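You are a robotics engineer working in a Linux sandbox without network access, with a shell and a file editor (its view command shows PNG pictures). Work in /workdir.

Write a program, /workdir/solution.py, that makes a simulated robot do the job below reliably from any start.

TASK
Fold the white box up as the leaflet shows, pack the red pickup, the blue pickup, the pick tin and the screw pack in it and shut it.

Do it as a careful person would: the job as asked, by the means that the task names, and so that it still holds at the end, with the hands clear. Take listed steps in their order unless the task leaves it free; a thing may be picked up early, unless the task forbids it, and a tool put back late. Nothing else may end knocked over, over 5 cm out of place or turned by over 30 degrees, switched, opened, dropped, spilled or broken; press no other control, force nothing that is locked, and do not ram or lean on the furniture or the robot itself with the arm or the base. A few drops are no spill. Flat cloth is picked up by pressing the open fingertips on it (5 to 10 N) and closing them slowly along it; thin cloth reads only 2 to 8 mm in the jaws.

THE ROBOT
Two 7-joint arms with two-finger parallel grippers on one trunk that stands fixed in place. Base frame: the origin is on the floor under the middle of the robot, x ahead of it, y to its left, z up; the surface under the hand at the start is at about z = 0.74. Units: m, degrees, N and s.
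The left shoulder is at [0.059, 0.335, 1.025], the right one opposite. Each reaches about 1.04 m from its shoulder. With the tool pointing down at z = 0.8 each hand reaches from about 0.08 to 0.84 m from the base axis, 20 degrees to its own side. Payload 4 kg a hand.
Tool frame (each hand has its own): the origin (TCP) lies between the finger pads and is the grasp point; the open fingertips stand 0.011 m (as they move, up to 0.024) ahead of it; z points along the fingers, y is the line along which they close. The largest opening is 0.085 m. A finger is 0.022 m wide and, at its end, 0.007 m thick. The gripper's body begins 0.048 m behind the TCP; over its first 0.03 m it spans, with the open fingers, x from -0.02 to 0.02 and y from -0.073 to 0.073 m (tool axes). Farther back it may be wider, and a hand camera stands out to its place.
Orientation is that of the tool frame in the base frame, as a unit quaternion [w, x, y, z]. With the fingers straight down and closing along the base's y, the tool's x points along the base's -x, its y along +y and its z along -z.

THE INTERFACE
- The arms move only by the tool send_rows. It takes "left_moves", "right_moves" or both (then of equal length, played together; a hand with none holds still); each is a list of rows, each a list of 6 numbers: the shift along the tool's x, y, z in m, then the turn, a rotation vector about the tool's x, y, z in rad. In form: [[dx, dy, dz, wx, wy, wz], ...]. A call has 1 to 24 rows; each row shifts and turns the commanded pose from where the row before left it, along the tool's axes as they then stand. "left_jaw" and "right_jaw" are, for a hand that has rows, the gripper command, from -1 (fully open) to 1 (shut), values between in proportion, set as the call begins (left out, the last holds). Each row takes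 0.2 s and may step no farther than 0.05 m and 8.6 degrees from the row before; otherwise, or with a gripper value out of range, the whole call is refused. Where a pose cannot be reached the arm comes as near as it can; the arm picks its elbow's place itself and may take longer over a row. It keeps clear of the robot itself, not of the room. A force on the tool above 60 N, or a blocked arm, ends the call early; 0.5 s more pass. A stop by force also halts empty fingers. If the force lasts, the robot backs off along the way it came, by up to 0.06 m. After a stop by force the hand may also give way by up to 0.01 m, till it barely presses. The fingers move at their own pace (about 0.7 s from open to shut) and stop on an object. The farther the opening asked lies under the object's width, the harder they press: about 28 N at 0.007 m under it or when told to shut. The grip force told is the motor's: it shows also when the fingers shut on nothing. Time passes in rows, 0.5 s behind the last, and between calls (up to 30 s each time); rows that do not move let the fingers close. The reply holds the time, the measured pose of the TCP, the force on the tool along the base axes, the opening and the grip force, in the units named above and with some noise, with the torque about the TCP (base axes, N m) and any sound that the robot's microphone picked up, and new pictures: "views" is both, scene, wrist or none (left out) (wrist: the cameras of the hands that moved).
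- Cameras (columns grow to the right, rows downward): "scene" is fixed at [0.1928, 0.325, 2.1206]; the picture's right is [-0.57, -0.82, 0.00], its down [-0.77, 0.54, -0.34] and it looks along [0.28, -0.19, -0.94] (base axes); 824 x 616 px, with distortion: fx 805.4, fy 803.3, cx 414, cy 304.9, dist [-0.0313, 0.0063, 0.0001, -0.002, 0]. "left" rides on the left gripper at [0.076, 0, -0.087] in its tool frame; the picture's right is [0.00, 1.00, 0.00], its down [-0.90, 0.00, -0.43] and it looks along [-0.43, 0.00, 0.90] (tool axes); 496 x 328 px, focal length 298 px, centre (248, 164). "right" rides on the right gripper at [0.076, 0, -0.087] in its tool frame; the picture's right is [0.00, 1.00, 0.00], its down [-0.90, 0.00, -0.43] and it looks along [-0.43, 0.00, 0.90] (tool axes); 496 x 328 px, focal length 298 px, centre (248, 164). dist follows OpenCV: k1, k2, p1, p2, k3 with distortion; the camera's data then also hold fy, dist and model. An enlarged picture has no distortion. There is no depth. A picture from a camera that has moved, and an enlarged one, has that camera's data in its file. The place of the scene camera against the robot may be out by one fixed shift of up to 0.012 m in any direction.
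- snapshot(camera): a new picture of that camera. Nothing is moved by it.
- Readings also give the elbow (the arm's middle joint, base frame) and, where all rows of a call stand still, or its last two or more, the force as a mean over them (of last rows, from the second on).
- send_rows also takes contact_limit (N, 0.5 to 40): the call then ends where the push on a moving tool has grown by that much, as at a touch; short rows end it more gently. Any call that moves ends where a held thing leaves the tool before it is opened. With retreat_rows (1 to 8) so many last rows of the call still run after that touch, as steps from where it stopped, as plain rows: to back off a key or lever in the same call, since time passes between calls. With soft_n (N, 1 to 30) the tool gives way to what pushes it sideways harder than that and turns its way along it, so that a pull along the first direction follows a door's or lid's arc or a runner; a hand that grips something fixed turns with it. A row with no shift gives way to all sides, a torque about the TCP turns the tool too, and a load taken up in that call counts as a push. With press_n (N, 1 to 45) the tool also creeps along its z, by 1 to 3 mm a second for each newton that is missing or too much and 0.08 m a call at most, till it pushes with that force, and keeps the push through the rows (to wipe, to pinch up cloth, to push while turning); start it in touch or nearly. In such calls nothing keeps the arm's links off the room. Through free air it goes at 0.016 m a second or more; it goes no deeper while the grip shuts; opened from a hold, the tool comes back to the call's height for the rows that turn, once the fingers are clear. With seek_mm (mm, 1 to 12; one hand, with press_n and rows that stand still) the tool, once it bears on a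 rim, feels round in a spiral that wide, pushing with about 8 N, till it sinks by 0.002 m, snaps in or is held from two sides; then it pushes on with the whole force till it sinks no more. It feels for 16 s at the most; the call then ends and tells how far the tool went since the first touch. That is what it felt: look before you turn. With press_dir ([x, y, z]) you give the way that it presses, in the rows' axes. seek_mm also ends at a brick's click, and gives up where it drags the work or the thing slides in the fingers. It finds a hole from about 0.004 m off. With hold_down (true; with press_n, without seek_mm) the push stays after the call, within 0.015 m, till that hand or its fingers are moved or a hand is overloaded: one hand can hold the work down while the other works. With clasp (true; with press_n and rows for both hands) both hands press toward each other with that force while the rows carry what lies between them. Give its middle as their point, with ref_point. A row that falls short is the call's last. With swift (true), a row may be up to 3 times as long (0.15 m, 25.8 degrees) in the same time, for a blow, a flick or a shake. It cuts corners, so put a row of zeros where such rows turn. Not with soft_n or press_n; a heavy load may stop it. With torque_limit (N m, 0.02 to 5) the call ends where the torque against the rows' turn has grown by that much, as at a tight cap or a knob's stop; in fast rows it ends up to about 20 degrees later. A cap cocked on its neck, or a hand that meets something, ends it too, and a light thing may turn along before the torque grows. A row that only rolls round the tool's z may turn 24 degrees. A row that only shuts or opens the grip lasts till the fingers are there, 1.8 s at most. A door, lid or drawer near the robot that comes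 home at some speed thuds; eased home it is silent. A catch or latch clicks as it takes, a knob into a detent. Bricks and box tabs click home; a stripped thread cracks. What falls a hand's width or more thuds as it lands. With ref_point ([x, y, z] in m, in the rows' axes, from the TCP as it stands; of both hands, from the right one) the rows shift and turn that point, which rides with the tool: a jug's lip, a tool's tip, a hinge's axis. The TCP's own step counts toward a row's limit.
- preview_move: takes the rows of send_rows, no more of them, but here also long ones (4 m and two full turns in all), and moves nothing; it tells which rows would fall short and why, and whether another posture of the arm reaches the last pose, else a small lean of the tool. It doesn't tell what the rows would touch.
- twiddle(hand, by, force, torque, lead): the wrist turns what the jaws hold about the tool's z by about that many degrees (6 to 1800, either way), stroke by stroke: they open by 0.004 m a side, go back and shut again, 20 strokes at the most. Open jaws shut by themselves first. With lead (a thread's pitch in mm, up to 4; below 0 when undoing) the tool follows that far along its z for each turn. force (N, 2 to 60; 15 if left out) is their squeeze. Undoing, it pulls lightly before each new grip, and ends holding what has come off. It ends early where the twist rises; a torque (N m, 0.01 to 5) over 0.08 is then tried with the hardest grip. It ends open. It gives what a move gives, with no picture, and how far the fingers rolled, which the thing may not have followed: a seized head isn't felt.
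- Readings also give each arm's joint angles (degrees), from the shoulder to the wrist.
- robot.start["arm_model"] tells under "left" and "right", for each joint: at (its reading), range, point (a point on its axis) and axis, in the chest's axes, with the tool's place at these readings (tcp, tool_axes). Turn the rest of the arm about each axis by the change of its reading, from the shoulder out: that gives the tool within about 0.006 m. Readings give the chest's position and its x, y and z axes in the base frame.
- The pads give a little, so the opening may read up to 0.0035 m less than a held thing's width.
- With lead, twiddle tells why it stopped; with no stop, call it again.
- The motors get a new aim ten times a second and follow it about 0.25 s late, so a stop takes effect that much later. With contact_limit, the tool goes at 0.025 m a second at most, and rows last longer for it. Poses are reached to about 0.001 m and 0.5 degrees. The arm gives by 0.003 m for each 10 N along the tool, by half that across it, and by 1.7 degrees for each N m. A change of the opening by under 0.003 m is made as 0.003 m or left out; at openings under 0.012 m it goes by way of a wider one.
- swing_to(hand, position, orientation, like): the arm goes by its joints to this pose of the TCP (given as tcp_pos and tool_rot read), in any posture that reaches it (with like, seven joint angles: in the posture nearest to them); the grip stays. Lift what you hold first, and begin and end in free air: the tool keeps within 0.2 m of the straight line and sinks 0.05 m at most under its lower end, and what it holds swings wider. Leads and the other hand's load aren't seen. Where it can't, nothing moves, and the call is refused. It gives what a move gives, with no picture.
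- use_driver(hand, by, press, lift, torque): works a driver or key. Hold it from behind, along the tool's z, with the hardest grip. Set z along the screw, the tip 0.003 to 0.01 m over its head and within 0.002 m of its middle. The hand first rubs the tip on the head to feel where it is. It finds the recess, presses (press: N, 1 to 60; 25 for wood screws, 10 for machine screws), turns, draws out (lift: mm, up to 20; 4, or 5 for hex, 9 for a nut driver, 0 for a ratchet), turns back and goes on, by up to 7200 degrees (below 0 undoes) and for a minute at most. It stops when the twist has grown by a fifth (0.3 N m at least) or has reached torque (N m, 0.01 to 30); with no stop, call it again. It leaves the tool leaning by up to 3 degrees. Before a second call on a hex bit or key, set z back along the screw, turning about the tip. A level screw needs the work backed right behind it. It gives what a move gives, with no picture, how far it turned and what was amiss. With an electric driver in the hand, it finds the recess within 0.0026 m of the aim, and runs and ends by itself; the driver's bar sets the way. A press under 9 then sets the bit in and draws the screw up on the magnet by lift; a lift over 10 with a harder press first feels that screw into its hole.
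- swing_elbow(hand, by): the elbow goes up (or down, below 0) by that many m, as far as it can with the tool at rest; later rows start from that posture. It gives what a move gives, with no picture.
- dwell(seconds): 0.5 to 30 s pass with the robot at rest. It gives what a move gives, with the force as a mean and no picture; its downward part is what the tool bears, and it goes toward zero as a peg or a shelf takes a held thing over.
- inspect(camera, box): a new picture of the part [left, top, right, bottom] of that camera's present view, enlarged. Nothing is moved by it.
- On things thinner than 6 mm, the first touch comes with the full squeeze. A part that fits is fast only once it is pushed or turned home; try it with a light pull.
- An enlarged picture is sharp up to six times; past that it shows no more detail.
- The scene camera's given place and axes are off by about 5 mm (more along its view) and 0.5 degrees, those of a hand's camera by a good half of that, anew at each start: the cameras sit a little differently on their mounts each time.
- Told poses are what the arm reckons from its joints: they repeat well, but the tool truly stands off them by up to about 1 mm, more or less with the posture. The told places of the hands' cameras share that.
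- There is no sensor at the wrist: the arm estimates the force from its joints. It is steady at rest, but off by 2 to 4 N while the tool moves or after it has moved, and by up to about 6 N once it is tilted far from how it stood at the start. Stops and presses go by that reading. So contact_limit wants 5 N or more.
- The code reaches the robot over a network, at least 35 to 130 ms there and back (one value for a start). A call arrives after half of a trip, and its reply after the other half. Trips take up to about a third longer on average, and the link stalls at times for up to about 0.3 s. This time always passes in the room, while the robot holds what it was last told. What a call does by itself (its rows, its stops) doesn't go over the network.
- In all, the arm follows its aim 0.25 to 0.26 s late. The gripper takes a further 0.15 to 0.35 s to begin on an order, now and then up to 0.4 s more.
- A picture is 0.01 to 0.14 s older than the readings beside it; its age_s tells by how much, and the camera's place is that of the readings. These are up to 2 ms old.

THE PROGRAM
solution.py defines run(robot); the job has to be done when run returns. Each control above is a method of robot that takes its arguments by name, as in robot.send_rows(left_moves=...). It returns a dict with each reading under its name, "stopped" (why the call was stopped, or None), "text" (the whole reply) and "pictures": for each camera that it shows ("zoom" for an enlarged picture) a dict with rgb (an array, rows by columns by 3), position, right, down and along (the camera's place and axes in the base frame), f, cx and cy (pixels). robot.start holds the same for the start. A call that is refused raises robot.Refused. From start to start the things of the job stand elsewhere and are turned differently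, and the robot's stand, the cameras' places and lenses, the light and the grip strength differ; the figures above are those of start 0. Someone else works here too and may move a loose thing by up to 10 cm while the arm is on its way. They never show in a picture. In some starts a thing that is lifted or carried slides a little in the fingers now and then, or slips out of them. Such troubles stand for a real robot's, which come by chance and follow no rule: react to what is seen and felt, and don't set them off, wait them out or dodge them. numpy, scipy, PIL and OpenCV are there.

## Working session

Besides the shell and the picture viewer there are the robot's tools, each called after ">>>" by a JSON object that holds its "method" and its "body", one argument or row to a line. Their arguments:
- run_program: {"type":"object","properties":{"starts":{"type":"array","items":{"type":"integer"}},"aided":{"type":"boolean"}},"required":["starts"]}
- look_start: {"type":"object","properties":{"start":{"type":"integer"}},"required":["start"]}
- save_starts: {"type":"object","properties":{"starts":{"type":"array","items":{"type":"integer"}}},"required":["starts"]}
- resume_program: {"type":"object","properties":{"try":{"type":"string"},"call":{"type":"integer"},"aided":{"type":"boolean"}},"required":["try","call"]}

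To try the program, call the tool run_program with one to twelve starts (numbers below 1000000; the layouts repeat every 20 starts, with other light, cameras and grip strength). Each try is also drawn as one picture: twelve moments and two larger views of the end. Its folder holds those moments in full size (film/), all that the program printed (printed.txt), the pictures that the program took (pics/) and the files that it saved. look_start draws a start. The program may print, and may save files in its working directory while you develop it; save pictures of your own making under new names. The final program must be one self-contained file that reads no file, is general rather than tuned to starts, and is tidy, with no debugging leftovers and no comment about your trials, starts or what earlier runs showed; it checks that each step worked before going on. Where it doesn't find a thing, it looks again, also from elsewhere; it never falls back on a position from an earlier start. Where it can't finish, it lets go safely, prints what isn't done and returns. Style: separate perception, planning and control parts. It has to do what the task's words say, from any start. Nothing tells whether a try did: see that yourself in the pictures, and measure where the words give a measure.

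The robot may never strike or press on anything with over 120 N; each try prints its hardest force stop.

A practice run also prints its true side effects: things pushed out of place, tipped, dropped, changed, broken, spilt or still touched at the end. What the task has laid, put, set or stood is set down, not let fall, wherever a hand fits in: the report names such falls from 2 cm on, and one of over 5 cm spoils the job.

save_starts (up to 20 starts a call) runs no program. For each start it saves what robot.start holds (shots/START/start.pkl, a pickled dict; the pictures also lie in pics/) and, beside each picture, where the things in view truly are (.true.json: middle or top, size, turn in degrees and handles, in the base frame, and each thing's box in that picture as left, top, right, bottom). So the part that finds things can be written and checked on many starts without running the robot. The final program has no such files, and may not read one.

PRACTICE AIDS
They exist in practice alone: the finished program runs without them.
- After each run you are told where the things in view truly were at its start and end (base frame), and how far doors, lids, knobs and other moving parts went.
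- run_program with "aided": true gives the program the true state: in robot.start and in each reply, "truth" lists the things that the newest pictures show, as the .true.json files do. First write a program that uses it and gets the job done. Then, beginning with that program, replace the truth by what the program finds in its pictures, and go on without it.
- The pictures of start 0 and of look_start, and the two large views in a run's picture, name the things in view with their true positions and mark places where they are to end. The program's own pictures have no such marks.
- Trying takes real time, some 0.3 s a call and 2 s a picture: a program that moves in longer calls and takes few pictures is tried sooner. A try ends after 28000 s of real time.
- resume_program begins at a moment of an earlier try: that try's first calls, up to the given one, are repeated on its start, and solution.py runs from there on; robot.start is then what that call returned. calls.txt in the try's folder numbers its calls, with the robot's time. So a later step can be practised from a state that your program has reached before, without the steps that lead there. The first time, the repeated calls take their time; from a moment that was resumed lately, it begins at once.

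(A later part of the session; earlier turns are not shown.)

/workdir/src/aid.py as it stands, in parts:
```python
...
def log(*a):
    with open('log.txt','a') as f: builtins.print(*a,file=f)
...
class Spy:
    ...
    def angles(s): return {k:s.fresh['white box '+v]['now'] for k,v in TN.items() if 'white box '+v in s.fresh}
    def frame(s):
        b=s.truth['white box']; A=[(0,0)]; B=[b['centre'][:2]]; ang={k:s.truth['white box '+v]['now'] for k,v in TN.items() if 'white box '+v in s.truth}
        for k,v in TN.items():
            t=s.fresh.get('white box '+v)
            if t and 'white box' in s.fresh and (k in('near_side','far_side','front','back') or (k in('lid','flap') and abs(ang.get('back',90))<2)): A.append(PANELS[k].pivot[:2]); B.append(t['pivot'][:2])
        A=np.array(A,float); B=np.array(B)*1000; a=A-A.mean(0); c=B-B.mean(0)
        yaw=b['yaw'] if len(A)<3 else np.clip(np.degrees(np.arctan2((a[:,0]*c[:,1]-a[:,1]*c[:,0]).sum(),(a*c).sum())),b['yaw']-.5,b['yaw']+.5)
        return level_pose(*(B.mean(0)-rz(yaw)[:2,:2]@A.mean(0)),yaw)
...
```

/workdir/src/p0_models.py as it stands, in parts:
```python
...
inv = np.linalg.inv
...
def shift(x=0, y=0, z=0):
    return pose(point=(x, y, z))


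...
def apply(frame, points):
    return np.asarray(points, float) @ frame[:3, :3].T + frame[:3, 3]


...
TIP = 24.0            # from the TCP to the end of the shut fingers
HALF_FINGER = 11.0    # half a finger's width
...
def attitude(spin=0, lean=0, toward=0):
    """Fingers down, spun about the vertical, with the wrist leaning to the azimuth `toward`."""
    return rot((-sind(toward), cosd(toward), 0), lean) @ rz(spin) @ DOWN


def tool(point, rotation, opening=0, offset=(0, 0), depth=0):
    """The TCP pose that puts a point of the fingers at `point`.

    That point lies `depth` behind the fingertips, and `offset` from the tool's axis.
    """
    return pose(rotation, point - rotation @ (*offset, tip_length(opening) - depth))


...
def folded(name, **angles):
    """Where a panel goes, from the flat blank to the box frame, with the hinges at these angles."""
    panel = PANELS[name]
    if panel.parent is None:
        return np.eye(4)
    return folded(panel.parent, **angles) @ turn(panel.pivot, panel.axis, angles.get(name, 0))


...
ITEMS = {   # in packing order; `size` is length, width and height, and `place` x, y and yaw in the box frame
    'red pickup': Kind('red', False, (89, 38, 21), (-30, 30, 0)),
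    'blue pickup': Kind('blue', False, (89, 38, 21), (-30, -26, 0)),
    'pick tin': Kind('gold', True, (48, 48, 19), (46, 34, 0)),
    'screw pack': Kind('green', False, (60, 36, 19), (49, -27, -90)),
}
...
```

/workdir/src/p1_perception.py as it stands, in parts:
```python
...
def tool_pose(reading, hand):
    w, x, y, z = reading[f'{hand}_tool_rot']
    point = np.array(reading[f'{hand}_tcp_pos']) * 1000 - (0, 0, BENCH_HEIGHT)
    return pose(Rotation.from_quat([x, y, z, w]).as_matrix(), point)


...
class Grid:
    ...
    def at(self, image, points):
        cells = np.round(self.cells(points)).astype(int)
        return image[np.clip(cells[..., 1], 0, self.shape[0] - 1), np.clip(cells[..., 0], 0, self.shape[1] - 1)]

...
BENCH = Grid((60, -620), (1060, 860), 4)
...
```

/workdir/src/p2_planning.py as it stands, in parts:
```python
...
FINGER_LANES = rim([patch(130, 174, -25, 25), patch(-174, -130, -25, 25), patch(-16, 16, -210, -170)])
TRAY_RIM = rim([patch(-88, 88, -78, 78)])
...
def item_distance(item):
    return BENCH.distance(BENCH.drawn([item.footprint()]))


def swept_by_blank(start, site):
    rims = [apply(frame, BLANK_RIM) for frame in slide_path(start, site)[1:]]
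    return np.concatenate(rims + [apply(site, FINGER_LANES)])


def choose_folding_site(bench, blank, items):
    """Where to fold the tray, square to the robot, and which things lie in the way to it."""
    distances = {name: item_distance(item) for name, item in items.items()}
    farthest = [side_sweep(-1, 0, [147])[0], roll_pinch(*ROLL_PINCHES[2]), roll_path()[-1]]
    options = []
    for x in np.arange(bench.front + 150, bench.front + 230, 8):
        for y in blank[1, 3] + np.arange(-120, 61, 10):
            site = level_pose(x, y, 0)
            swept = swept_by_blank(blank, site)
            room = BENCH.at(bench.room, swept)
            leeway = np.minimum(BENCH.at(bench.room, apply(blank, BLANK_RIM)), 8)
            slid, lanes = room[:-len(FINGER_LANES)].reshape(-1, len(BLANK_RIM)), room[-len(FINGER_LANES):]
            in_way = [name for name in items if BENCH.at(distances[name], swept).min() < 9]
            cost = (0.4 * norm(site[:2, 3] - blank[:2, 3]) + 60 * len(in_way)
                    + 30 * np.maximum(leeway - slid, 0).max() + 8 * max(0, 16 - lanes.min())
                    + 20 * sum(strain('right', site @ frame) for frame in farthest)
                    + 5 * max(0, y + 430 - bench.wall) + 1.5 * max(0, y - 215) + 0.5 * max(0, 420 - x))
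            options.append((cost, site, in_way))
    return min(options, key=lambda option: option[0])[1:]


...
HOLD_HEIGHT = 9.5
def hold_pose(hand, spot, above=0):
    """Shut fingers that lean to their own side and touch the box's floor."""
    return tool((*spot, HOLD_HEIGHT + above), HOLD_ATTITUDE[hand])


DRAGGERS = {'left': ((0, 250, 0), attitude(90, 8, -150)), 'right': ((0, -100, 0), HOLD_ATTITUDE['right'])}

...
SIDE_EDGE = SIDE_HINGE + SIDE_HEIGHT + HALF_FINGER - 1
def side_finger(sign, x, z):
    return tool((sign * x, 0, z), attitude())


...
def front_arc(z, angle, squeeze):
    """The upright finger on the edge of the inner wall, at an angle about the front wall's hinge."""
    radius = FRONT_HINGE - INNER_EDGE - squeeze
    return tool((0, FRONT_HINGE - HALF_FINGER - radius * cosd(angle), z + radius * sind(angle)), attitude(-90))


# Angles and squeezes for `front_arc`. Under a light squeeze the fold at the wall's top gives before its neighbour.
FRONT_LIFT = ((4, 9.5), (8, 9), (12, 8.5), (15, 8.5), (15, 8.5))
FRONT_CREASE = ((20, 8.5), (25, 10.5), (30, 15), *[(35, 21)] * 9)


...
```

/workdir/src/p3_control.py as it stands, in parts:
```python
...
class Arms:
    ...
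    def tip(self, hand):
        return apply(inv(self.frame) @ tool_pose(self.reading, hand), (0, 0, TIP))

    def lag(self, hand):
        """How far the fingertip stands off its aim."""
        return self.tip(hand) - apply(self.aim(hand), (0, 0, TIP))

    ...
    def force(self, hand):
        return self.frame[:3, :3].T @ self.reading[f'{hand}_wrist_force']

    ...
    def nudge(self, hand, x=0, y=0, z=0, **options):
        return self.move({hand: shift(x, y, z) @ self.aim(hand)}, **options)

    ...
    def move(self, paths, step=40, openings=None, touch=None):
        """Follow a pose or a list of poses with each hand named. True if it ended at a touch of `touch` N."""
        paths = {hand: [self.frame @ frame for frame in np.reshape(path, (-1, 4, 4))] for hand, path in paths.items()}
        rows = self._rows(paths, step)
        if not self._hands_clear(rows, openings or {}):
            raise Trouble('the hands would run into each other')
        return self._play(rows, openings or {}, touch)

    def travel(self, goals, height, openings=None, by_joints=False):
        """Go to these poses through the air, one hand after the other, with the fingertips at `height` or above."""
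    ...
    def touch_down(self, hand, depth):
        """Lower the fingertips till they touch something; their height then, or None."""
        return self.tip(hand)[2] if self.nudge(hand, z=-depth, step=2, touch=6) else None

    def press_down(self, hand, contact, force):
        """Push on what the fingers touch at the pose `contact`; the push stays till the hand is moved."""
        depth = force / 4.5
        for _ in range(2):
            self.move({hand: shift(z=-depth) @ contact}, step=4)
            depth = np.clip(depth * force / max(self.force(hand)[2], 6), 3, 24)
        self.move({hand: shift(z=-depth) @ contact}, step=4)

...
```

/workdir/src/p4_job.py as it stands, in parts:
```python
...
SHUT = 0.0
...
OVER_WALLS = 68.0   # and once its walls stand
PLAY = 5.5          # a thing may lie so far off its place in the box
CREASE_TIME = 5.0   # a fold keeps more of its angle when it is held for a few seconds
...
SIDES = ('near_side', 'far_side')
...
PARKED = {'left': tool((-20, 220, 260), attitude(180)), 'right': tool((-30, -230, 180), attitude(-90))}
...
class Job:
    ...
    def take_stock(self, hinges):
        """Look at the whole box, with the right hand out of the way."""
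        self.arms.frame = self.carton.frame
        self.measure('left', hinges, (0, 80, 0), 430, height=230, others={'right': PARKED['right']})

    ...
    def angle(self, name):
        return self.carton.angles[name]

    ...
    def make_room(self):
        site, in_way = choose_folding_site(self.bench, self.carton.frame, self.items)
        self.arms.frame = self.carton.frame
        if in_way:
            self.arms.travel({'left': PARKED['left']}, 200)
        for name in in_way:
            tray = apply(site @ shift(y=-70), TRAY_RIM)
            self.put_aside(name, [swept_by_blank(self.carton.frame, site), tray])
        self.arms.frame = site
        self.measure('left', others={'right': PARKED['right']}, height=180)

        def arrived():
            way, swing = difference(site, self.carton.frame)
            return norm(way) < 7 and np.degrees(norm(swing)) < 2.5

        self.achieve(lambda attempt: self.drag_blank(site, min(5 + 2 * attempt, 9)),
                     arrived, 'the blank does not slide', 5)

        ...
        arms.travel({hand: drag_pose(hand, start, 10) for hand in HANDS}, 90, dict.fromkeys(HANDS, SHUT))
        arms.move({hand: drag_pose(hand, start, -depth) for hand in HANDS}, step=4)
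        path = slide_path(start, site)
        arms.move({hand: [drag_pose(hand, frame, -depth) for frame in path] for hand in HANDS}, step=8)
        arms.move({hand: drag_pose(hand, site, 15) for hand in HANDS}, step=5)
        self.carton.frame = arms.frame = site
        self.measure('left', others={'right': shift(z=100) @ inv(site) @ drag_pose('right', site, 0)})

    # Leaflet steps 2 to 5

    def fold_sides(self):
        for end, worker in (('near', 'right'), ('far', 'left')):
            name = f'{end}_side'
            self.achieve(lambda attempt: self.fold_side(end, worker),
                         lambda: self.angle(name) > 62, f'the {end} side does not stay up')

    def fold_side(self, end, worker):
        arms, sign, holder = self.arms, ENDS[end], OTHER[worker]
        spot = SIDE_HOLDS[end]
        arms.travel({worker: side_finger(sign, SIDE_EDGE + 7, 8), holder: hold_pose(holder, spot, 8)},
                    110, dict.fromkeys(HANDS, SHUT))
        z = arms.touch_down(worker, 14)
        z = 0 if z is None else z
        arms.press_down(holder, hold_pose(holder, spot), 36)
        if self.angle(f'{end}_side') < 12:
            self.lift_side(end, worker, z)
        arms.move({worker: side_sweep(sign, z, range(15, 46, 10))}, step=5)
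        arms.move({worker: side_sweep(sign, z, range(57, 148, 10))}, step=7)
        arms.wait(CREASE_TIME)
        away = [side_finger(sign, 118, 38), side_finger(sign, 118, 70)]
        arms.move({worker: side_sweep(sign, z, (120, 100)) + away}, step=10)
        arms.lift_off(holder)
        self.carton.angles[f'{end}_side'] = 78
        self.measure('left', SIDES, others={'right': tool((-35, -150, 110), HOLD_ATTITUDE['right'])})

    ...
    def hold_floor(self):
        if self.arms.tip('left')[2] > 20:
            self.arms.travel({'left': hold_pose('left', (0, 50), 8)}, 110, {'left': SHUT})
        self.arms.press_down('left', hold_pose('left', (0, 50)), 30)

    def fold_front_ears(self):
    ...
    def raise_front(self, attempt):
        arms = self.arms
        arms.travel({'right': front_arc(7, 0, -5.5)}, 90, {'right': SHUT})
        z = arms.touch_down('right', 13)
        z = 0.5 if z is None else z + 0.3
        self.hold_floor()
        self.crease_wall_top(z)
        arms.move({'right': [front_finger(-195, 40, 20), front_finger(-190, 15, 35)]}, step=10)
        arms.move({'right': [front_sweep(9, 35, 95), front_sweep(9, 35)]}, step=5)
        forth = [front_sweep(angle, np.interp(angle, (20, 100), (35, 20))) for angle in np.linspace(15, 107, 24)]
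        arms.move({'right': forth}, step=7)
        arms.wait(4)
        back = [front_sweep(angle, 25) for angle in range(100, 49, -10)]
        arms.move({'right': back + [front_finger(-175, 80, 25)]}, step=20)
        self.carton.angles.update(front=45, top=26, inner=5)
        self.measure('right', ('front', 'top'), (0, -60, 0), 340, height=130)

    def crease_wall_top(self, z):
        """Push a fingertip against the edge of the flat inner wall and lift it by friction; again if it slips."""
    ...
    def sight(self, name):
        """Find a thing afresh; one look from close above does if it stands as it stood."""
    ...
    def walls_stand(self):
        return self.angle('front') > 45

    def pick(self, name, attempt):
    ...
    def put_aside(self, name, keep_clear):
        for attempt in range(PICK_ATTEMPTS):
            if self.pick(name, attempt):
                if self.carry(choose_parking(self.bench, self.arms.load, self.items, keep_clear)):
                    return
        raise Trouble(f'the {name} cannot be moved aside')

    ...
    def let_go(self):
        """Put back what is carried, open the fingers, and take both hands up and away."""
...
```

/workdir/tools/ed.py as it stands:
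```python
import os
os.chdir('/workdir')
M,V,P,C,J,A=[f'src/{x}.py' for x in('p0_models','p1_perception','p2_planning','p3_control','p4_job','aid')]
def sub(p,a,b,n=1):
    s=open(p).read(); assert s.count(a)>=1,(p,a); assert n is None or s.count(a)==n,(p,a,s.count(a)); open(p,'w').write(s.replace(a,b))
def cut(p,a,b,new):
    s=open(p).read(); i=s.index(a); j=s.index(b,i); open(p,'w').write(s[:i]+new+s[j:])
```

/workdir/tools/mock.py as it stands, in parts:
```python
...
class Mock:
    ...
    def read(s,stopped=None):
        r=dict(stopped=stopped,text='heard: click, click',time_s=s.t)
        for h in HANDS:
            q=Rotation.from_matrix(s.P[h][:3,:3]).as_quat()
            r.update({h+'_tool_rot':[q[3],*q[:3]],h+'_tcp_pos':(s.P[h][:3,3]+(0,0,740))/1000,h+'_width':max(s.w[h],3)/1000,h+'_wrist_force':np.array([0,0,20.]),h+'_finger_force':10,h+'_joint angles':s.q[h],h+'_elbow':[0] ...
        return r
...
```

>>> {"method": "resume_program", "body": {
  "try": "097_start78",
  "call": 133,
  "aided": true
}}

```text
start 78: the program ran to its end; ended at 368 s after 21 calls; force stops 0; side effects: order box is still touched; picture: runs/099_start78/film.png
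truly, at the start (base frame, m): white box middle [0.379, 0.129, 0.741], turned 3.0 degrees; red pickup middle [0.281, -0.121, 0.75], turned 131.0 degrees; white box inside top [0.379, 0.131, 0.743], turned 3.0 degrees; blue pickup middle [0.324, -0.251, 0.75], turned -91.0 degrees; pick tin middle [0.583, -0.21, 0.749], turned 43.0 degrees; screw pack middle [0.471, -0.182, 0.749], turned 174.0 degrees; box leaflet middle [0.622, 0.109, 0.873], turned -90.0 degrees; jack socket middle [0.545, -0.39, 0.755], turned -96.0 degrees; cream dome knob middle [0.5, -0.325, 0.749], turned 90.0 degrees; control pot middle [0.479, -0.39, 0.756], turned -85.0 degrees; white box right side middle [0.49, 0.134, 0.741], turned to 0.0 degrees (shut 90.0, open 0.0); cream dome knob middle [0.43, -0.325, 0.749], turned 90.0 degrees; control pot middle [0.409, -0.388, 0.756], turned -102.0 degrees; white box right front ear middle [0.494, 0.031, 0.741], turned to -0.0 degrees (shut 90.0, open 0.0); control plate leaflet middle [0.694, -0.55, 0.873], turned -90.0 degrees; white box right back ear middle [0.485, 0.234, 0.741], turned to 0.0 degrees (shut 90.0, open 0.0)
truly, at the end (base frame, m): white box middle [0.36, 0.128, 0.741], turned 2.0 degrees; red pickup middle [0.281, -0.121, 0.75], turned 131.0 degrees; white box inside top [0.36, 0.129, 0.743], turned 2.0 degrees; blue pickup middle [0.324, -0.251, 0.75], turned -91.0 degrees; pick tin middle [0.583, -0.21, 0.749], turned 43.0 degrees; white box back wall middle [0.357, 0.228, 0.741], turned to 0.0 degrees (shut 90.0, open 0.0); white box inner wall middle [0.364, -0.025, 0.753], turned to -0.7 degrees (shut 90.0, open 0.0); white box wall top middle [0.363, 0.0, 0.743], turned to 23.3 degrees (shut 90.0, open 0.0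); white box right back ear middle [0.45, 0.23, 0.765], turned to -0.7 degrees (shut 90.0, open 0.0); white box front wall middle [0.362, 0.027, 0.742], turned to -0.0 degrees (shut 90.0, open 0.0); white box left back ear middle [0.264, 0.225, 0.765], turned to -0.8 degrees (shut 90.0, open 0.0); white box right side middle [0.452, 0.13, 0.765], turned to 75.3 degrees (shut 90.0, open 0.0); white box left side middle [0.267, 0.125, 0.765], turned to 76.4 degrees (shut 90.0, open 0.0); white box left front ear middle [0.297, 0.046, 0.772], turned to 77.5 degrees (shut 90.0, open 0.0); white box lid middle [0.354, 0.324, 0.742], turned to -0.0 degrees (shut 90.0, open 0.0); white box right front ear middle [0.427, 0.05, 0.772], turned to 77.9 degrees (shut 90.0, open 0.0)
truly, parts that move: white box right side turns from 90 (shut) to 0 (open) degrees: 0 at the start, 0 to 75.3 on the way, 75.3 at the end; white box right front ear turns from 90 (shut) to 0 (open) degrees: -0 at the start, -0 to 77.9 on the way, 77.9 at the end; white box right back ear turns from 90 (shut) to 0 (open) degrees: 0 at the start, -0.7 to 0 on the way, -0.7 at the end; white box back wall turns from 90 (shut) to 0 (open) degrees: 0 at the start, 0 to 0 on the way, 0 at the end; white box inner wall turns from 90 (shut) to 0 (open) degrees: -0 at the start, -0.7 to 14.7 on the way, -0.7 at the end; white box wall top turns from 90 (shut) to 0 (open) degrees: 0.1 at the start, -0.3 to 54.1 on the way, 23.3 at the end; white box front wall turns from 90 (shut) to 0 (open) degrees: 0 at the start, 0 to 4.5 on the way, -0 at the end; white box left back ear turns from 90 (shut) to 0 (open) degrees: -0.8 at the start, -0.8 to -0.8 on the way, -0.8 at the end
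DONE
```

```bash
cd /workdir && grep "^X\|^z0\|FAIL" $(ls -d runs/099_*)/log.txt
```

```text
z0 -0.1995199068618625
X +0 lift slack0.2 fr3.8 top9.7 in9.3 along-177.4 height0.38 lag [-7.9 -0.8] F [-13.0 1.7] NT [-12.6 -3.5]
X +0 16.5 fr4.5 top10.4 in9.9 along-177.3 height0.58 lag [-7.8 -0.7] F [-12.0 0.5] NT [-11.1 -4.6]
X +0 18.0 fr0.5 top-0.3 in-0.1 along-165.1 height27.51 lag [-0.4 -0.5] F [-2.6 0.5] NT [-2.6 0.5]
X +1.5 lift slack-0.1 fr3.8 top9.9 in9.4 along-177.0 height-0.19 lag [-7.8 -1.3] F [-12.6 0.7] NT [-11.9 -4.3]
X +1.5 16.5 fr4.0 top11.0 in10.7 along-176.7 height0.11 lag [-7.7 -1.0] F [-12.1 1.8] NT [-11.7 -3.6]
X +1.5 18.0 fr3.9 top12.7 in12.3 along-176.9 height0.04 lag [-7.7 -0.8] F [-13.3 0.9] NT [-12.1 -5.6]
X +1.5 19.5 fr3.6 top14.8 in14.4 along-177.0 height0.17 lag [-7.3 -0.1] F [-14.1 1.5] NT [-12.6 -6.3]
X +1.5 21.0 fr2.7 top18.5 in14.7 along-177.1 height-0.19 lag [-7.5 -0.7] F [-13.7 2.1] NT [-12.3 -6.3]
X +1.5 22.5 fr0.2 top27.4 in14.7 along-177.0 height-0.14 lag [-5.5 -0.1] F [-11.7 2.1] NT [-10.0 -6.3]
X +1.5 24.0 fr-0.0 top30.2 in14.7 along-177.1 height-0.12 lag [-5.5 -0.3] F [-10.7 2.6] NT [-9.4 -5.7]
X +1.5 25.5 fr-0.0 top33.6 in14.7 along-177.1 height0.11 lag [-4.9 0.4] F [-10.7 1.2] NT [-8.0 -7.2]
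X +1.5 27.0 fr-0.0 top37.3 in14.7 along-177.2 height0.04 lag [-4.8 1.4] F [-12.2 2.5] NT [-9.5 -8.0]
X +1.5 28.5 fr-0.0 top40.0 in14.7 along-177.0 height-0.06 lag [-5.2 1.4] F [-12.5 5.5] NT [-11.7 -7.0]
X +1.5 30.0 fr-0.0 top44.3 in14.7 along-177.0 height0.18 lag [-4.1 2.5] F [-11.8 6.0] NT [-11.2 -7.0]
X +1.5 31.5 fr-0.0 top47.5 in14.7 along-176.9 height0.09 lag [-3.9 2.8] F [-11.1 8.0] NT [-12.3 -6.1]
X +1.5 33.0 fr-0.0 top50.4 in14.7 along-177.0 height0.06 lag [-4.0 3.1] F [-10.0 8.7] NT [-12.1 -5.4]
X +1.5 34.5 fr-0.0 top54.1 in14.7 along-176.9 height0.21 lag [-3.1 3.6] F [-9.5 8.5] NT [-11.3 -5.8]
```

```bash
cd /workdir && cat > dev/x3.py <<'EOF'
def experiment(job):
    arms=job.arms; R=job.robot
    z0=arms.tip('right')[2]; log('z0',z0)
    def state():
        a=R.angles(); F=inv(arms.frame)@R.frame()
        P=F@folded('inner',front=a['front'],top=a['top'],inner=a['inner'])
        c=apply(inv(arms.frame)@tool_pose(arms.reading,'right'),(HALF_FINGER,0,TIP))-(0,0,z0)
        q=apply(inv(P),c)
        return f"[fr{a['front']:.1f} top{a['top']:.1f} in{a['inner']:.1f} h{q[2]:.1f} F{arms.force('right')[1]:.0f}]"
    def flatten():
        arms.move({'right':[front_arc(z0+12,0,-8),front_arc(z0+12,0,22),front_arc(z0+1.5,0,22),front_arc(z0+12,0,22),front_arc(z0+12,0,-8),front_arc(z0+3,0,-8)]},step=12)
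    def trial(tag,dz,extra,flat):
        z=z0+dz; squeeze=9.5
        if flat: flatten()
        s0=state()[:22]
        arms.move({'right':[front_arc(z,0,-5.5),front_arc(z,0,squeeze)]},step=3)
        slack=squeeze+arms.lag('right')[1]
        arms.move({'right':[front_arc(z,a,d+slack) for a,d in FRONT_LIFT]},step=4); s1=state()
        end=18.5 if extra else 20.5
        arms.move({'right':[front_arc(z,end,8.5+slack+extra*0.7)]*2},step=4); log('X',tag,s0,s1,state())
        arms.move({'right':[front_arc(z,12,8),front_arc(z,5,6),front_arc(z,3,-4),front_arc(z+3,0,-8)]},step=8)
    for k in range(4):
        trial('A flat +0   ',0.3,0,True)
        trial('B flat +1.5 ',0.3,1.5,True)
        trial('C raised +0 ',0.3,0,False)
        trial('D flat low+0',-0.7,0,True)
        trial('E high +1.5 ',1.0,1.5,True)
EOF
./mk at=097:133 exp=dev/x3.py last=4
```

```text
resume 097_start78 call 133
```

>>> {"method": "resume_program", "body": {
  "try": "097_start78",
  "call": 133,
  "aided": true
}}

```text
start 78: the program ran to its end; ended at 546 s after 96 calls; force stops 0; side effects: order box is still touched; picture: runs/100_start78/film.png
truly, at the start (base frame, m): white box middle [0.379, 0.129, 0.741], turned 3.0 degrees; red pickup middle [0.281, -0.121, 0.75], turned 131.0 degrees; white box inside top [0.379, 0.131, 0.743], turned 3.0 degrees; blue pickup middle [0.324, -0.251, 0.75], turned -91.0 degrees; pick tin middle [0.583, -0.21, 0.749], turned 43.0 degrees; screw pack middle [0.471, -0.182, 0.749], turned 174.0 degrees; box leaflet middle [0.622, 0.109, 0.873], turned -90.0 degrees; jack socket middle [0.545, -0.39, 0.755], turned -96.0 degrees; cream dome knob middle [0.5, -0.325, 0.749], turned 90.0 degrees; control pot middle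 [0.479, -0.39, 0.756], turned -85.0 degrees; white box right side middle [0.49, 0.134, 0.741], turned to 0.0 degrees (shut 90.0, open 0.0); cream dome knob middle [0.43, -0.325, 0.749], turned 90.0 degrees; control pot middle [0.409, -0.388, 0.756], turned -102.0 degrees; white box right front ear middle [0.494, 0.031, 0.741], turned to -0.0 degrees (shut 90.0, open 0.0); control plate leaflet middle [0.694, -0.55, 0.873], turned -90.0 degrees; white box right back ear middle [0.485, 0.234, 0.741], turned to 0.0 degrees (shut 90.0, open 0.0)
truly, at the end (base frame, m): white box middle [0.357, 0.132, 0.741], turned 0.0 degrees; red pickup middle [0.281, -0.121, 0.75], turned 131.0 degrees; white box inside top [0.357, 0.134, 0.743], turned 0.0 degrees; blue pickup middle [0.324, -0.251, 0.75], turned -91.0 degrees; pick tin middle [0.583, -0.21, 0.749], turned 43.0 degrees; white box back wall middle [0.357, 0.233, 0.742], turned to 0.1 degrees (shut 90.0, open 0.0); white box inner wall middle [0.359, -0.022, 0.75], turned to 1.2 degrees (shut 90.0, open 0.0); white box wall top middle [0.358, 0.004, 0.743], turned to 11.7 degrees (shut 90.0, open 0.0); white box right back ear middle [0.45, 0.233, 0.765], turned to -0.7 degrees (shut 90.0, open 0.0); white box front wall middle [0.358, 0.031, 0.742], turned to 1.0 degrees (shut 90.0, open 0.0); white box left back ear middle [0.264, 0.231, 0.765], turned to -0.7 degrees (shut 90.0, open 0.0); white box right side middle [0.45, 0.132, 0.765], turned to 75.3 degrees (shut 90.0, open 0.0); white box left side middle [0.265, 0.131, 0.765], turned to 76.4 degrees (shut 90.0, open 0.0); white box right front ear middle [0.423, 0.053, 0.772], turned to 77.8 degrees (shut 90.0, open 0.0); white box lid middle [0.356, 0.328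, 0.742], turned to -0.1 degrees (shut 90.0, open 0.0); white box left front ear middle [0.294, 0.052, 0.772], turned to 77.3 degrees (shut 90.0, open 0.0)
truly, parts that move: white box right side turns from 90 (shut) to 0 (open) degrees: 0 at the start, 0 to 75.3 on the way, 75.3 at the end; white box right front ear turns from 90 (shut) to 0 (open) degrees: -0 at the start, -0 to 77.9 on the way, 77.8 at the end; white box right back ear turns from 90 (shut) to 0 (open) degrees: 0 at the start, -0.7 to 0 on the way, -0.7 at the end; white box back wall turns from 90 (shut) to 0 (open) degrees: 0 at the start, 0 to 0.1 on the way, 0.1 at the end; white box inner wall turns from 90 (shut) to 0 (open) degrees: -0 at the start, -1.5 to 14.6 on the way, 1.2 at the end; white box wall top turns from 90 (shut) to 0 (open) degrees: 0.1 at the start, -0.6 to 27.5 on the way, 11.7 at the end; white box front wall turns from 90 (shut) to 0 (open) degrees: 0 at the start, 0 to 5.8 on the way, 1 at the end; white box left back ear turns from 90 (shut) to 0 (open) degrees: -0.8 at the start, -0.8 to -0.7 on the way, -0.7 at the end
DONE
```

```bash
cd /workdir && grep "^X\|^z0\|FAIL" $(ls -d runs/100_*)/log.txt
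```

```text
z0 -0.1995199068618625
X A flat +0    [fr0.0 top0.1 in-0.0 h [fr4.2 top9.1 in8.7 h0.4 F-14] [fr0.7 top-0.5 in-0.4 h32.2 F-1]
X B flat +1.5  [fr0.4 top-0.5 in-0.3  [fr4.0 top9.4 in8.9 h0.5 F-12] [fr0.6 top-0.5 in-0.3 h28.4 F-2]
X C raised +0  [fr0.6 top-0.5 in-0.3  [fr3.4 top10.6 in10.1 h-0.5 F-13] [fr5.8 top13.6 in13.0 h-0.2 F-13]
X D flat low+0 [fr-0.0 top0.1 in0.3 h [fr3.2 top9.9 in9.4 h-0.2 F-13] [fr5.1 top13.8 in13.2 h-0.3 F-14]
X E high +1.5  [fr-0.0 top0.0 in0.2 h [fr3.4 top10.4 in10.0 h0.5 F-12] [fr0.7 top-0.6 in-0.4 h28.6 F0]
X A flat +0    [fr0.4 top-0.5 in-0.2  [fr3.5 top10.2 in9.7 h0.1 F-14] [fr0.7 top-0.5 in-0.3 h31.6 F-0]
X B flat +1.5  [fr0.0 top-0.1 in0.1 h [fr3.4 top10.3 in9.8 h-0.1 F-13] [fr3.4 top13.1 in12.8 h0.8 F-14]
X C raised +0  [fr0.9 top-0.6 in-0.5  [fr3.7 top10.3 in9.7 h-0.7 F-13] [fr4.9 top14.4 in13.8 h-0.4 F-13]
X D flat low+0 [fr0.0 top-0.1 in0.0 h [fr3.0 top9.7 in9.2 h-0.0 F-14] [fr4.3 top13.9 in13.4 h0.1 F-14]
X E high +1.5  [fr0.0 top-0.0 in0.0 h [fr3.2 top10.5 in10.0 h0.2 F-14] [fr0.9 top-0.6 in-0.5 h28.2 F-0]
X A flat +0    [fr0.0 top-0.2 in0.1 h [fr2.3 top11.3 in10.9 h-0.1 F-15] [fr4.0 top15.0 in14.4 h-0.0 F-14]
X B flat +1.5  [fr-0.0 top0.1 in-0.1  [fr2.3 top11.5 in10.4 h0.0 F-14] [fr1.7 top15.3 in14.1 h0.1 F-16]
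X C raised +0  [fr-0.0 top2.8 in1.3 h [fr2.5 top13.6 in11.6 h-3.2 F-15] [fr5.7 top16.2 in13.5 h-3.0 F-13]
X D flat low+0 [fr-0.0 top1.0 in-0.7  [fr0.1 top14.4 in11.4 h-0.4 F-15] [fr1.6 top18.7 in14.6 h-0.1 F-11]
X E high +1.5  [fr-0.0 top2.9 in-1.3  [fr0.9 top16.4 in11.2 h-1.3 F-13] [fr0.9 top20.0 in14.1 h-1.3 F-14]
X A flat +0    [fr-0.0 top3.7 in-1.5  [fr-0.0 top17.9 in11.0 h-1.9 F-13] [fr2.6 top21.5 in13.6 h-1.9 F-11]
X B flat +1.5  [fr-0.0 top4.7 in-1.5  [fr-0.0 top19.3 in11.0 h-2.7 F-13] [fr-0.0 top23.4 in13.8 h-2.4 F-12]
X C raised +0  [fr-0.0 top7.9 in0.6 h [fr1.2 top22.1 in11.7 h-6.2 F-12] [fr4.8 top24.1 in12.7 h-5.6 F-10]
X D flat low+0 [fr0.0 top9.5 in0.7 h- [fr0.1 top23.4 in11.6 h-7.5 F-11] [fr4.1 top25.2 in12.3 h-6.9 F-9]
X E high +1.5  [fr0.1 top10.9 in1.1 h [fr1.5 top24.7 in11.4 h-8.7 F-9] [fr3.1 top27.5 in12.4 h-8.0 F-8]
```

```bash
cd /workdir
cat > /tmp/e.py <<'EOF'
exec(open('tools/ed.py').read())
sub(P, """def choose_folding_site(bench, blank, items):
""", """def room_to_fold(start, site):
    \"\"\"What has to stay free while the blank slides to its site, is folded there, and slides on as a tray.\"\"\"
    return [swept_by_blank(start, site), apply(site @ shift(y=-70), TRAY_RIM)]


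def lies_in_lanes(item, site):
    return BENCH.at(item_distance(item), apply(site, FINGER_LANES)).min() < 9


def choose_folding_site(bench, blank, items):
""")
sub(P, """DRAGGERS = {""", """# The left hand's hold while the front is folded. Its spin keeps the last joint off its limit, and so the elbow up.
FLOOR_HOLD = tool((0, 50, HOLD_HEIGHT + 1), attitude(118, 40, 90))
DRAGGERS = {""")
sub(P, """FRONT_LIFT = ((4, 9.5), (8, 9), (12, 8.5), (15, 8.5), (15, 8.5))
FRONT_CREASE = ((20, 8.5), (25, 10.5), (30, 15), *[(35, 21)] * 9)
""", """FRONT_LIFT = ((4, 9.5), (8, 9), (12, 8.5), (15, 8.5), (20, 8.5), (20, 8.5))
FRONT_CREASE = ((25, 10.5), (30, 15), *[(35, 21)] * 9)
""")
sub(J, """PLAY = 5.5 """, """OVER_THINGS = 42.0  # from this height on a finger feels its way down to the bench
PLAY = 5.5 """)
sub(J, """            tray = apply(site @ shift(y=-70), TRAY_RIM)
            self.put_aside(name, [swept_by_blank(self.carton.frame, site), tray])
""", """            self.put_aside(name, room_to_fold(self.carton.frame, site))
""")
sub(J, """    # Leaflet steps 2 to 5
""", """    def feel_for_bench(self, hand):
        \"\"\"Lower a fingertip beside the blank; its height on the bench, or None if something lies below it.\"\"\"
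        if self.arms.nudge(hand, z=8 - OVER_THINGS, step=5, touch=9):
            return None
        return self.arms.touch_down(hand, 14) or 0

    def clear_lanes(self):
        \"\"\"Find the things afresh, and put aside those that have come to lie where the fingers work.\"\"\"
        self.let_go()
        site = self.carton.frame
        self.arms.travel({'left': site @ PARKED['left']}, 200)
        for name in ITEMS:
            self.sight(name)
            if lies_in_lanes(self.items[name], site):
                self.put_aside(name, room_to_fold(site, site))
        self.take_stock(SIDES)

    # Leaflet steps 2 to 5
""")
sub(J, """side_finger(sign, SIDE_EDGE + 7, 8), holder""", """side_finger(sign, SIDE_EDGE + 7, OVER_THINGS), holder""")
sub(J, """        z = arms.touch_down(worker, 14)
        z = 0 if z is None else z
""", """        z = self.feel_for_bench(worker)
        if z is None:
            return self.clear_lanes()
""")
sub(J, """            self.arms.travel({'left': hold_pose('left', (0, 50), 8)}, 110, {'left': SHUT})
        self.arms.press_down('left', hold_pose('left', (0, 50)), 30)
""", """            self.arms.travel({'left': shift(z=8) @ FLOOR_HOLD}, 110, {'left': SHUT})
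        self.arms.press_down('left', FLOOR_HOLD, 30)
""")
sub(J, """        arms.travel({'right': front_arc(7, 0, -5.5)}, 90, {'right': SHUT})
        z = arms.touch_down('right', 13)
        z = 0.5 if z is None else z + 0.3
        self.hold_floor()
        self.crease_wall_top(z)
""", """        arms.travel({'right': front_arc(OVER_THINGS, 0, -5.5)}, 90, {'right': SHUT})
        z = self.feel_for_bench('right')
        if z is None:
            return self.clear_lanes()
        self.hold_floor()
        self.crease_wall_top(z - 0.8)   # pressed on the bench, the fingertip gets below the card's lower corner
""")
sub(J, "        return self.angle('front') > 45\n", "        return self.angle('near_side') > 45\n")
EOF
python3 /tmp/e.py && ./mk from=097:3 last=4
```

```text
resume 097_start78 call 111
```

>>> {"method": "resume_program", "body": {
  "try": "097_start78",
  "call": 111,
  "aided": true
}}

```text
start 78: the program ran to its end; ended at 426 s after 62 calls; force stops 0; side effects: none; picture: runs/101_start78/film.png
truly, at the start (base frame, m): white box middle [0.379, 0.129, 0.741], turned 3.0 degrees; red pickup middle [0.281, -0.121, 0.75], turned 131.0 degrees; white box inside top [0.379, 0.131, 0.743], turned 3.0 degrees; blue pickup middle [0.324, -0.251, 0.75], turned -91.0 degrees; pick tin middle [0.583, -0.21, 0.749], turned 43.0 degrees; screw pack middle [0.471, -0.182, 0.749], turned 174.0 degrees; box leaflet middle [0.622, 0.109, 0.873], turned -90.0 degrees; jack socket middle [0.545, -0.39, 0.755], turned -96.0 degrees; cream dome knob middle [0.5, -0.325, 0.749], turned 90.0 degrees; control pot middle [0.479, -0.39, 0.756], turned -85.0 degrees; white box right side middle [0.49, 0.134, 0.741], turned to 0.0 degrees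 (shut 90.0, open 0.0); cream dome knob middle [0.43, -0.325, 0.749], turned 90.0 degrees; control pot middle [0.409, -0.388, 0.756], turned -102.0 degrees; white box right front ear middle [0.494, 0.031, 0.741], turned to -0.0 degrees (shut 90.0, open 0.0); control plate leaflet middle [0.694, -0.55, 0.873], turned -90.0 degrees; white box right back ear middle [0.485, 0.234, 0.741], turned to 0.0 degrees (shut 90.0, open 0.0)
truly, at the end (base frame, m): white box middle [0.36, 0.127, 0.741], turned 1.0 degrees; red pickup middle [0.281, -0.121, 0.75], turned 131.0 degrees; white box inside top [0.36, 0.129, 0.743], turned 1.0 degrees; blue pickup middle [0.324, -0.251, 0.75], turned -91.0 degrees; pick tin middle [0.583, -0.21, 0.749], turned 43.0 degrees; screw pack middle [0.471, -0.182, 0.749], turned 174.0 degrees; white box left front ear middle [0.304, 0.052, 0.766], turned to 89.6 degrees (shut 90.0, open 0.0); white box wall top middle [0.362, 0.054, 0.79], turned to 80.4 degrees (shut 90.0, open 0.0); white box front wall middle [0.362, 0.05, 0.766], turned to 89.5 degrees (shut 90.0, open 0.0); white box inner wall middle [0.362, 0.057, 0.767], turned to 98.7 degrees (shut 90.0, open 0.0); white box left side middle [0.273, 0.125, 0.766], turned to 88.8 degrees (shut 90.0, open 0.0); white box left back ear middle [0.271, 0.225, 0.765], turned to -0.8 degrees (shut 90.0, open 0.0); white box right side middle [0.447, 0.129, 0.766], turned to 88.8 degrees (shut 90.0, open 0.0); white box back wall middle [0.358, 0.228, 0.741], turned to 0.0 degrees (shut 90.0, open 0.0); white box right back ear middle [0.445, 0.229, 0.765], turned to -0.7 degrees (shut 90.0, open 0.0); white box lid middle [0.356, 0.323, 0.741], turned to -0.0 degrees (shut 90.0, open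 0.0)
truly, parts that move: white box right side turns from 90 (shut) to 0 (open) degrees: 0 at the start, 0 to 138.2 on the way, 88.8 at the end; white box right front ear turns from 90 (shut) to 0 (open) degrees: -0 at the start, -7.7 to 135 on the way, 89.6 at the end; white box right back ear turns from 90 (shut) to 0 (open) degrees: 0 at the start, -7.7 to 0 on the way, -0.7 at the end; white box back wall turns from 90 (shut) to 0 (open) degrees: -0 at the start, -0 to -0 on the way, 0 at the end; white box lid turns from 90 (shut) to 0 (open) degrees: 0 at the start, 0 to 0 on the way, -0 at the end; white box right lid wing turns from 90 (shut) to 0 (open) degrees: 0 at the start, 0 to 0 on the way, 0 at the end; white box inner wall turns from 90 (shut) to 0 (open) degrees: 0 at the start, 0 to 108.8 on the way, 98.7 at the end; white box left back ear turns from 90 (shut) to 0 (open) degrees: 0 at the start, -7.7 to 0 on the way, -0.8 at the end
DONE
```

```bash
cd /workdir && ./pr last '.' 400 | sed -E 's/\.[0-9]([] ])/\1/g; s/  +/ /g' | cut -c1-150 | grep -v "fold_ear:\|pinch_front"
```

```text
STEP 3 fold the front ears in call 111 t=274 real=0
114 fold_front_ears:1838 l [-0 50 18] e[-0 0 0] F[1 -3 4] w0 s302 J-4,-76,38,148 E0.42 ns=80 fs=80
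115 fold_front_ears:1838 l [-0 49 9] e[-0 -1 5] F[-0 -2 18] w0 s303 J-5,-78,37,152 E0.42 
116 fold_front_ears:1838 l [-0 49 8] e[-0 -1 10] F[-1 -1 30] w0 s303 J-5,-78,37,152 E0.42 
117 fold_front_ears:1838 l [-0 49 8] e[-0 -1 10] F[-0 -1 30] w0 s303 J-5,-78,37,152 E0.42 
126 action:1846 r [-0 -61 197] e[-0 -0 0] F[1 -1 -2] w85 s455 J7,-33,43,75 
 FIT 128_action moved [-1 -2 -0] nfe=80 ffe=83 ns=75 fs=75 err [-0 -2 -0] true ns=76 fs=76 nfe=78 ffe=78
STEP 4 raise the front wall and lock the inner wall call 128 t=328 real=66
129 raise_front:1873 r [-0 -193 41] e[-0 -0 -1] F[1 -1 2] w0 s416 J15,-15,34,65 
130 feel_for_bench:1773 r [0 -193 7] e[0 -0 -1] F[-0 -1 2] w0 s410 J13,-16,29,66 
131 feel_for_bench:1775 r [-0 -192 -0] e[-0 0 0] F[1 -3 0] w0 s409 J12,-17,28,66 STOP row 7 (right hand): changed by as much as was asked; the command
132 raise_front:1877 l [0 51 8] e[1 2 5] F[-0 4 21] w0 s302 J-5,-77,36,150 E0.41 
133 raise_front:1877 l [0 51 8] e[1 2 8] F[-1 4 29] w0 s302 J-5,-77,37,151 E0.42 
134 raise_front:1877 l [0 51 8] e[1 2 8] F[-1 4 29] w0 s302 J-5,-77,37,151 E0.42 
135 crease_wall_top:1893 r [-0 -185 -0] e[-0 -8 1] F[1 -17 7] w0 s419 J13,-16,29,64 
136 crease_wall_top:1897 r [-0 -179 28] e[-0 -7 -1] F[-1 -15 2] w0 s427 J15,-14,34,62 fr=4 top=14 in=13
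137 crease_wall_top:1899 r [-0 -152 42] e[-0 -1 -0] F[-1 -5 1] w0 s444 J15,-14,38,59 fr=8 top=51
138 crease_wall_top:1900 r [0 -177 62] e[0 0 0] F[-1 1 -2] w0 s431 J15,-13,38,61 fr=0 top=24 in=2
139 raise_front:1879 r [0 -198 8] e[0 0 -0] F[-0 -1 -1] w0 s316 J-46,-37,-2,119 
140 raise_front:1880 r [-0 -167 8] e[-0 0 -0] F[0 -2 -1] w0 s325 J-46,-38,-4,116 
142 raise_front:1882 r [-0 -63 77] e[-0 -1 1] F[1 -2 2] w0 s430 J-2,-32,27,76 nfe=88 ffe=88 fr=81 top=45 in=9
144 raise_front:1885 r [-0 -185 75] e[-1 -0 0] F[1 -0 -2] w0 s348 J-20,-41,21,104 nfe=78 fr=44 top=25 in=3
145 raise_front:1887 r [-1 -80 207] e[-2 0 0] F[-1 -2 0] w85 s446 J-12,-25,42,69 ffe=78
 FIT 147_raise_front moved [0 -0 -0] fr=46 top=19 err [-0 -1 -0] true ns=75 fs=75 nfe=78 ffe=78 fr=44 in=3
148 lock_inner_wall:1907 l [0 50 8] e[1 0 5] F[-0 1 20] w0 s303 J-5,-78,37,150 E0.42 
149 lock_inner_wall:1907 l [0 50 8] e[1 0 8] F[-1 3 28] w0 s304 J-5,-78,37,151 E0.42 
150 lock_inner_wall:1907 l [0 50 8] e[1 0 9] F[-1 3 31] w0 s304 J-5,-78,37,151 E0.42 
151 lock_inner_wall:1908 r [-38 -182 54] e[1 -0 -0] F[-1 0 -1] w46 s308 J-40,4,7,148 
152 lock_inner_wall:1909 r [-40 -103 77] e[0 -0 -0] F[2 -4 -0] w46 s375 J-28,-3,17,140 nfe=84 ffe=84 fr=73 top=32
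154 lock_inner_wall:1910 r [-39 -66 27] e[0 2 1] F[0 1 4] w46 s478 J-7,8,38,119 ns=90 fs=90 nfe=90 ffe=92 fr=90 top=93 in=32
162 press_tabs_home:1930 r [-38 -73 19] e[1 0 16] F[-5 -10 34] w10 g31 s470 J-8,9,37,118 heard: click, click top=80 in=100
163 press_tabs_home:1940 r [-38 -73 19] e[1 0 -2] F[2 -1 1] w10 g30 s473 J-8,9,37,117 
164 lock_inner_wall:1914 r [-39 -73 21] e[0 0 -1] F[1 -2 -1] w40 s473 J-8,9,38,118 
165 lock_inner_wall:1915 r [-40 -76 74] e[-1 0 -0] F[1 -1 -1] w40 s481 J-8,7,45,120 
166 lock_inner_wall:1916 l [0 49 43] e[0 -0 -1] F[-1 -2 1] w0 s303 J-4,-70,39,140 E0.40 
167 fold_front:1866 r [-85 -78 106] e[1 0 0] F[1 0 0] w40 s283 J-68,-50,-17,107 
168 fold_front:1866 l [-0 49 109] e[-0 0 -0] F[-1 -1 2] w0 s313 J-1,-58,47,123 E0.38 
171 fold_front:1866 l [-21 39 236] e[-0 -0 -0] F[0 0 2] w85 s334 J-1,28,45,-68 E0.37 
 FIT 173_fold_front moved [0 1 0] err [0 0 -0] true ns=89 fs=89 nfe=90 ffe=90 fr=90 top=80 in=99
END call 173 t=426 real=187 ns=89 fs=89 nfe=90 ffe=90 fr=90 top=80 in=99
```

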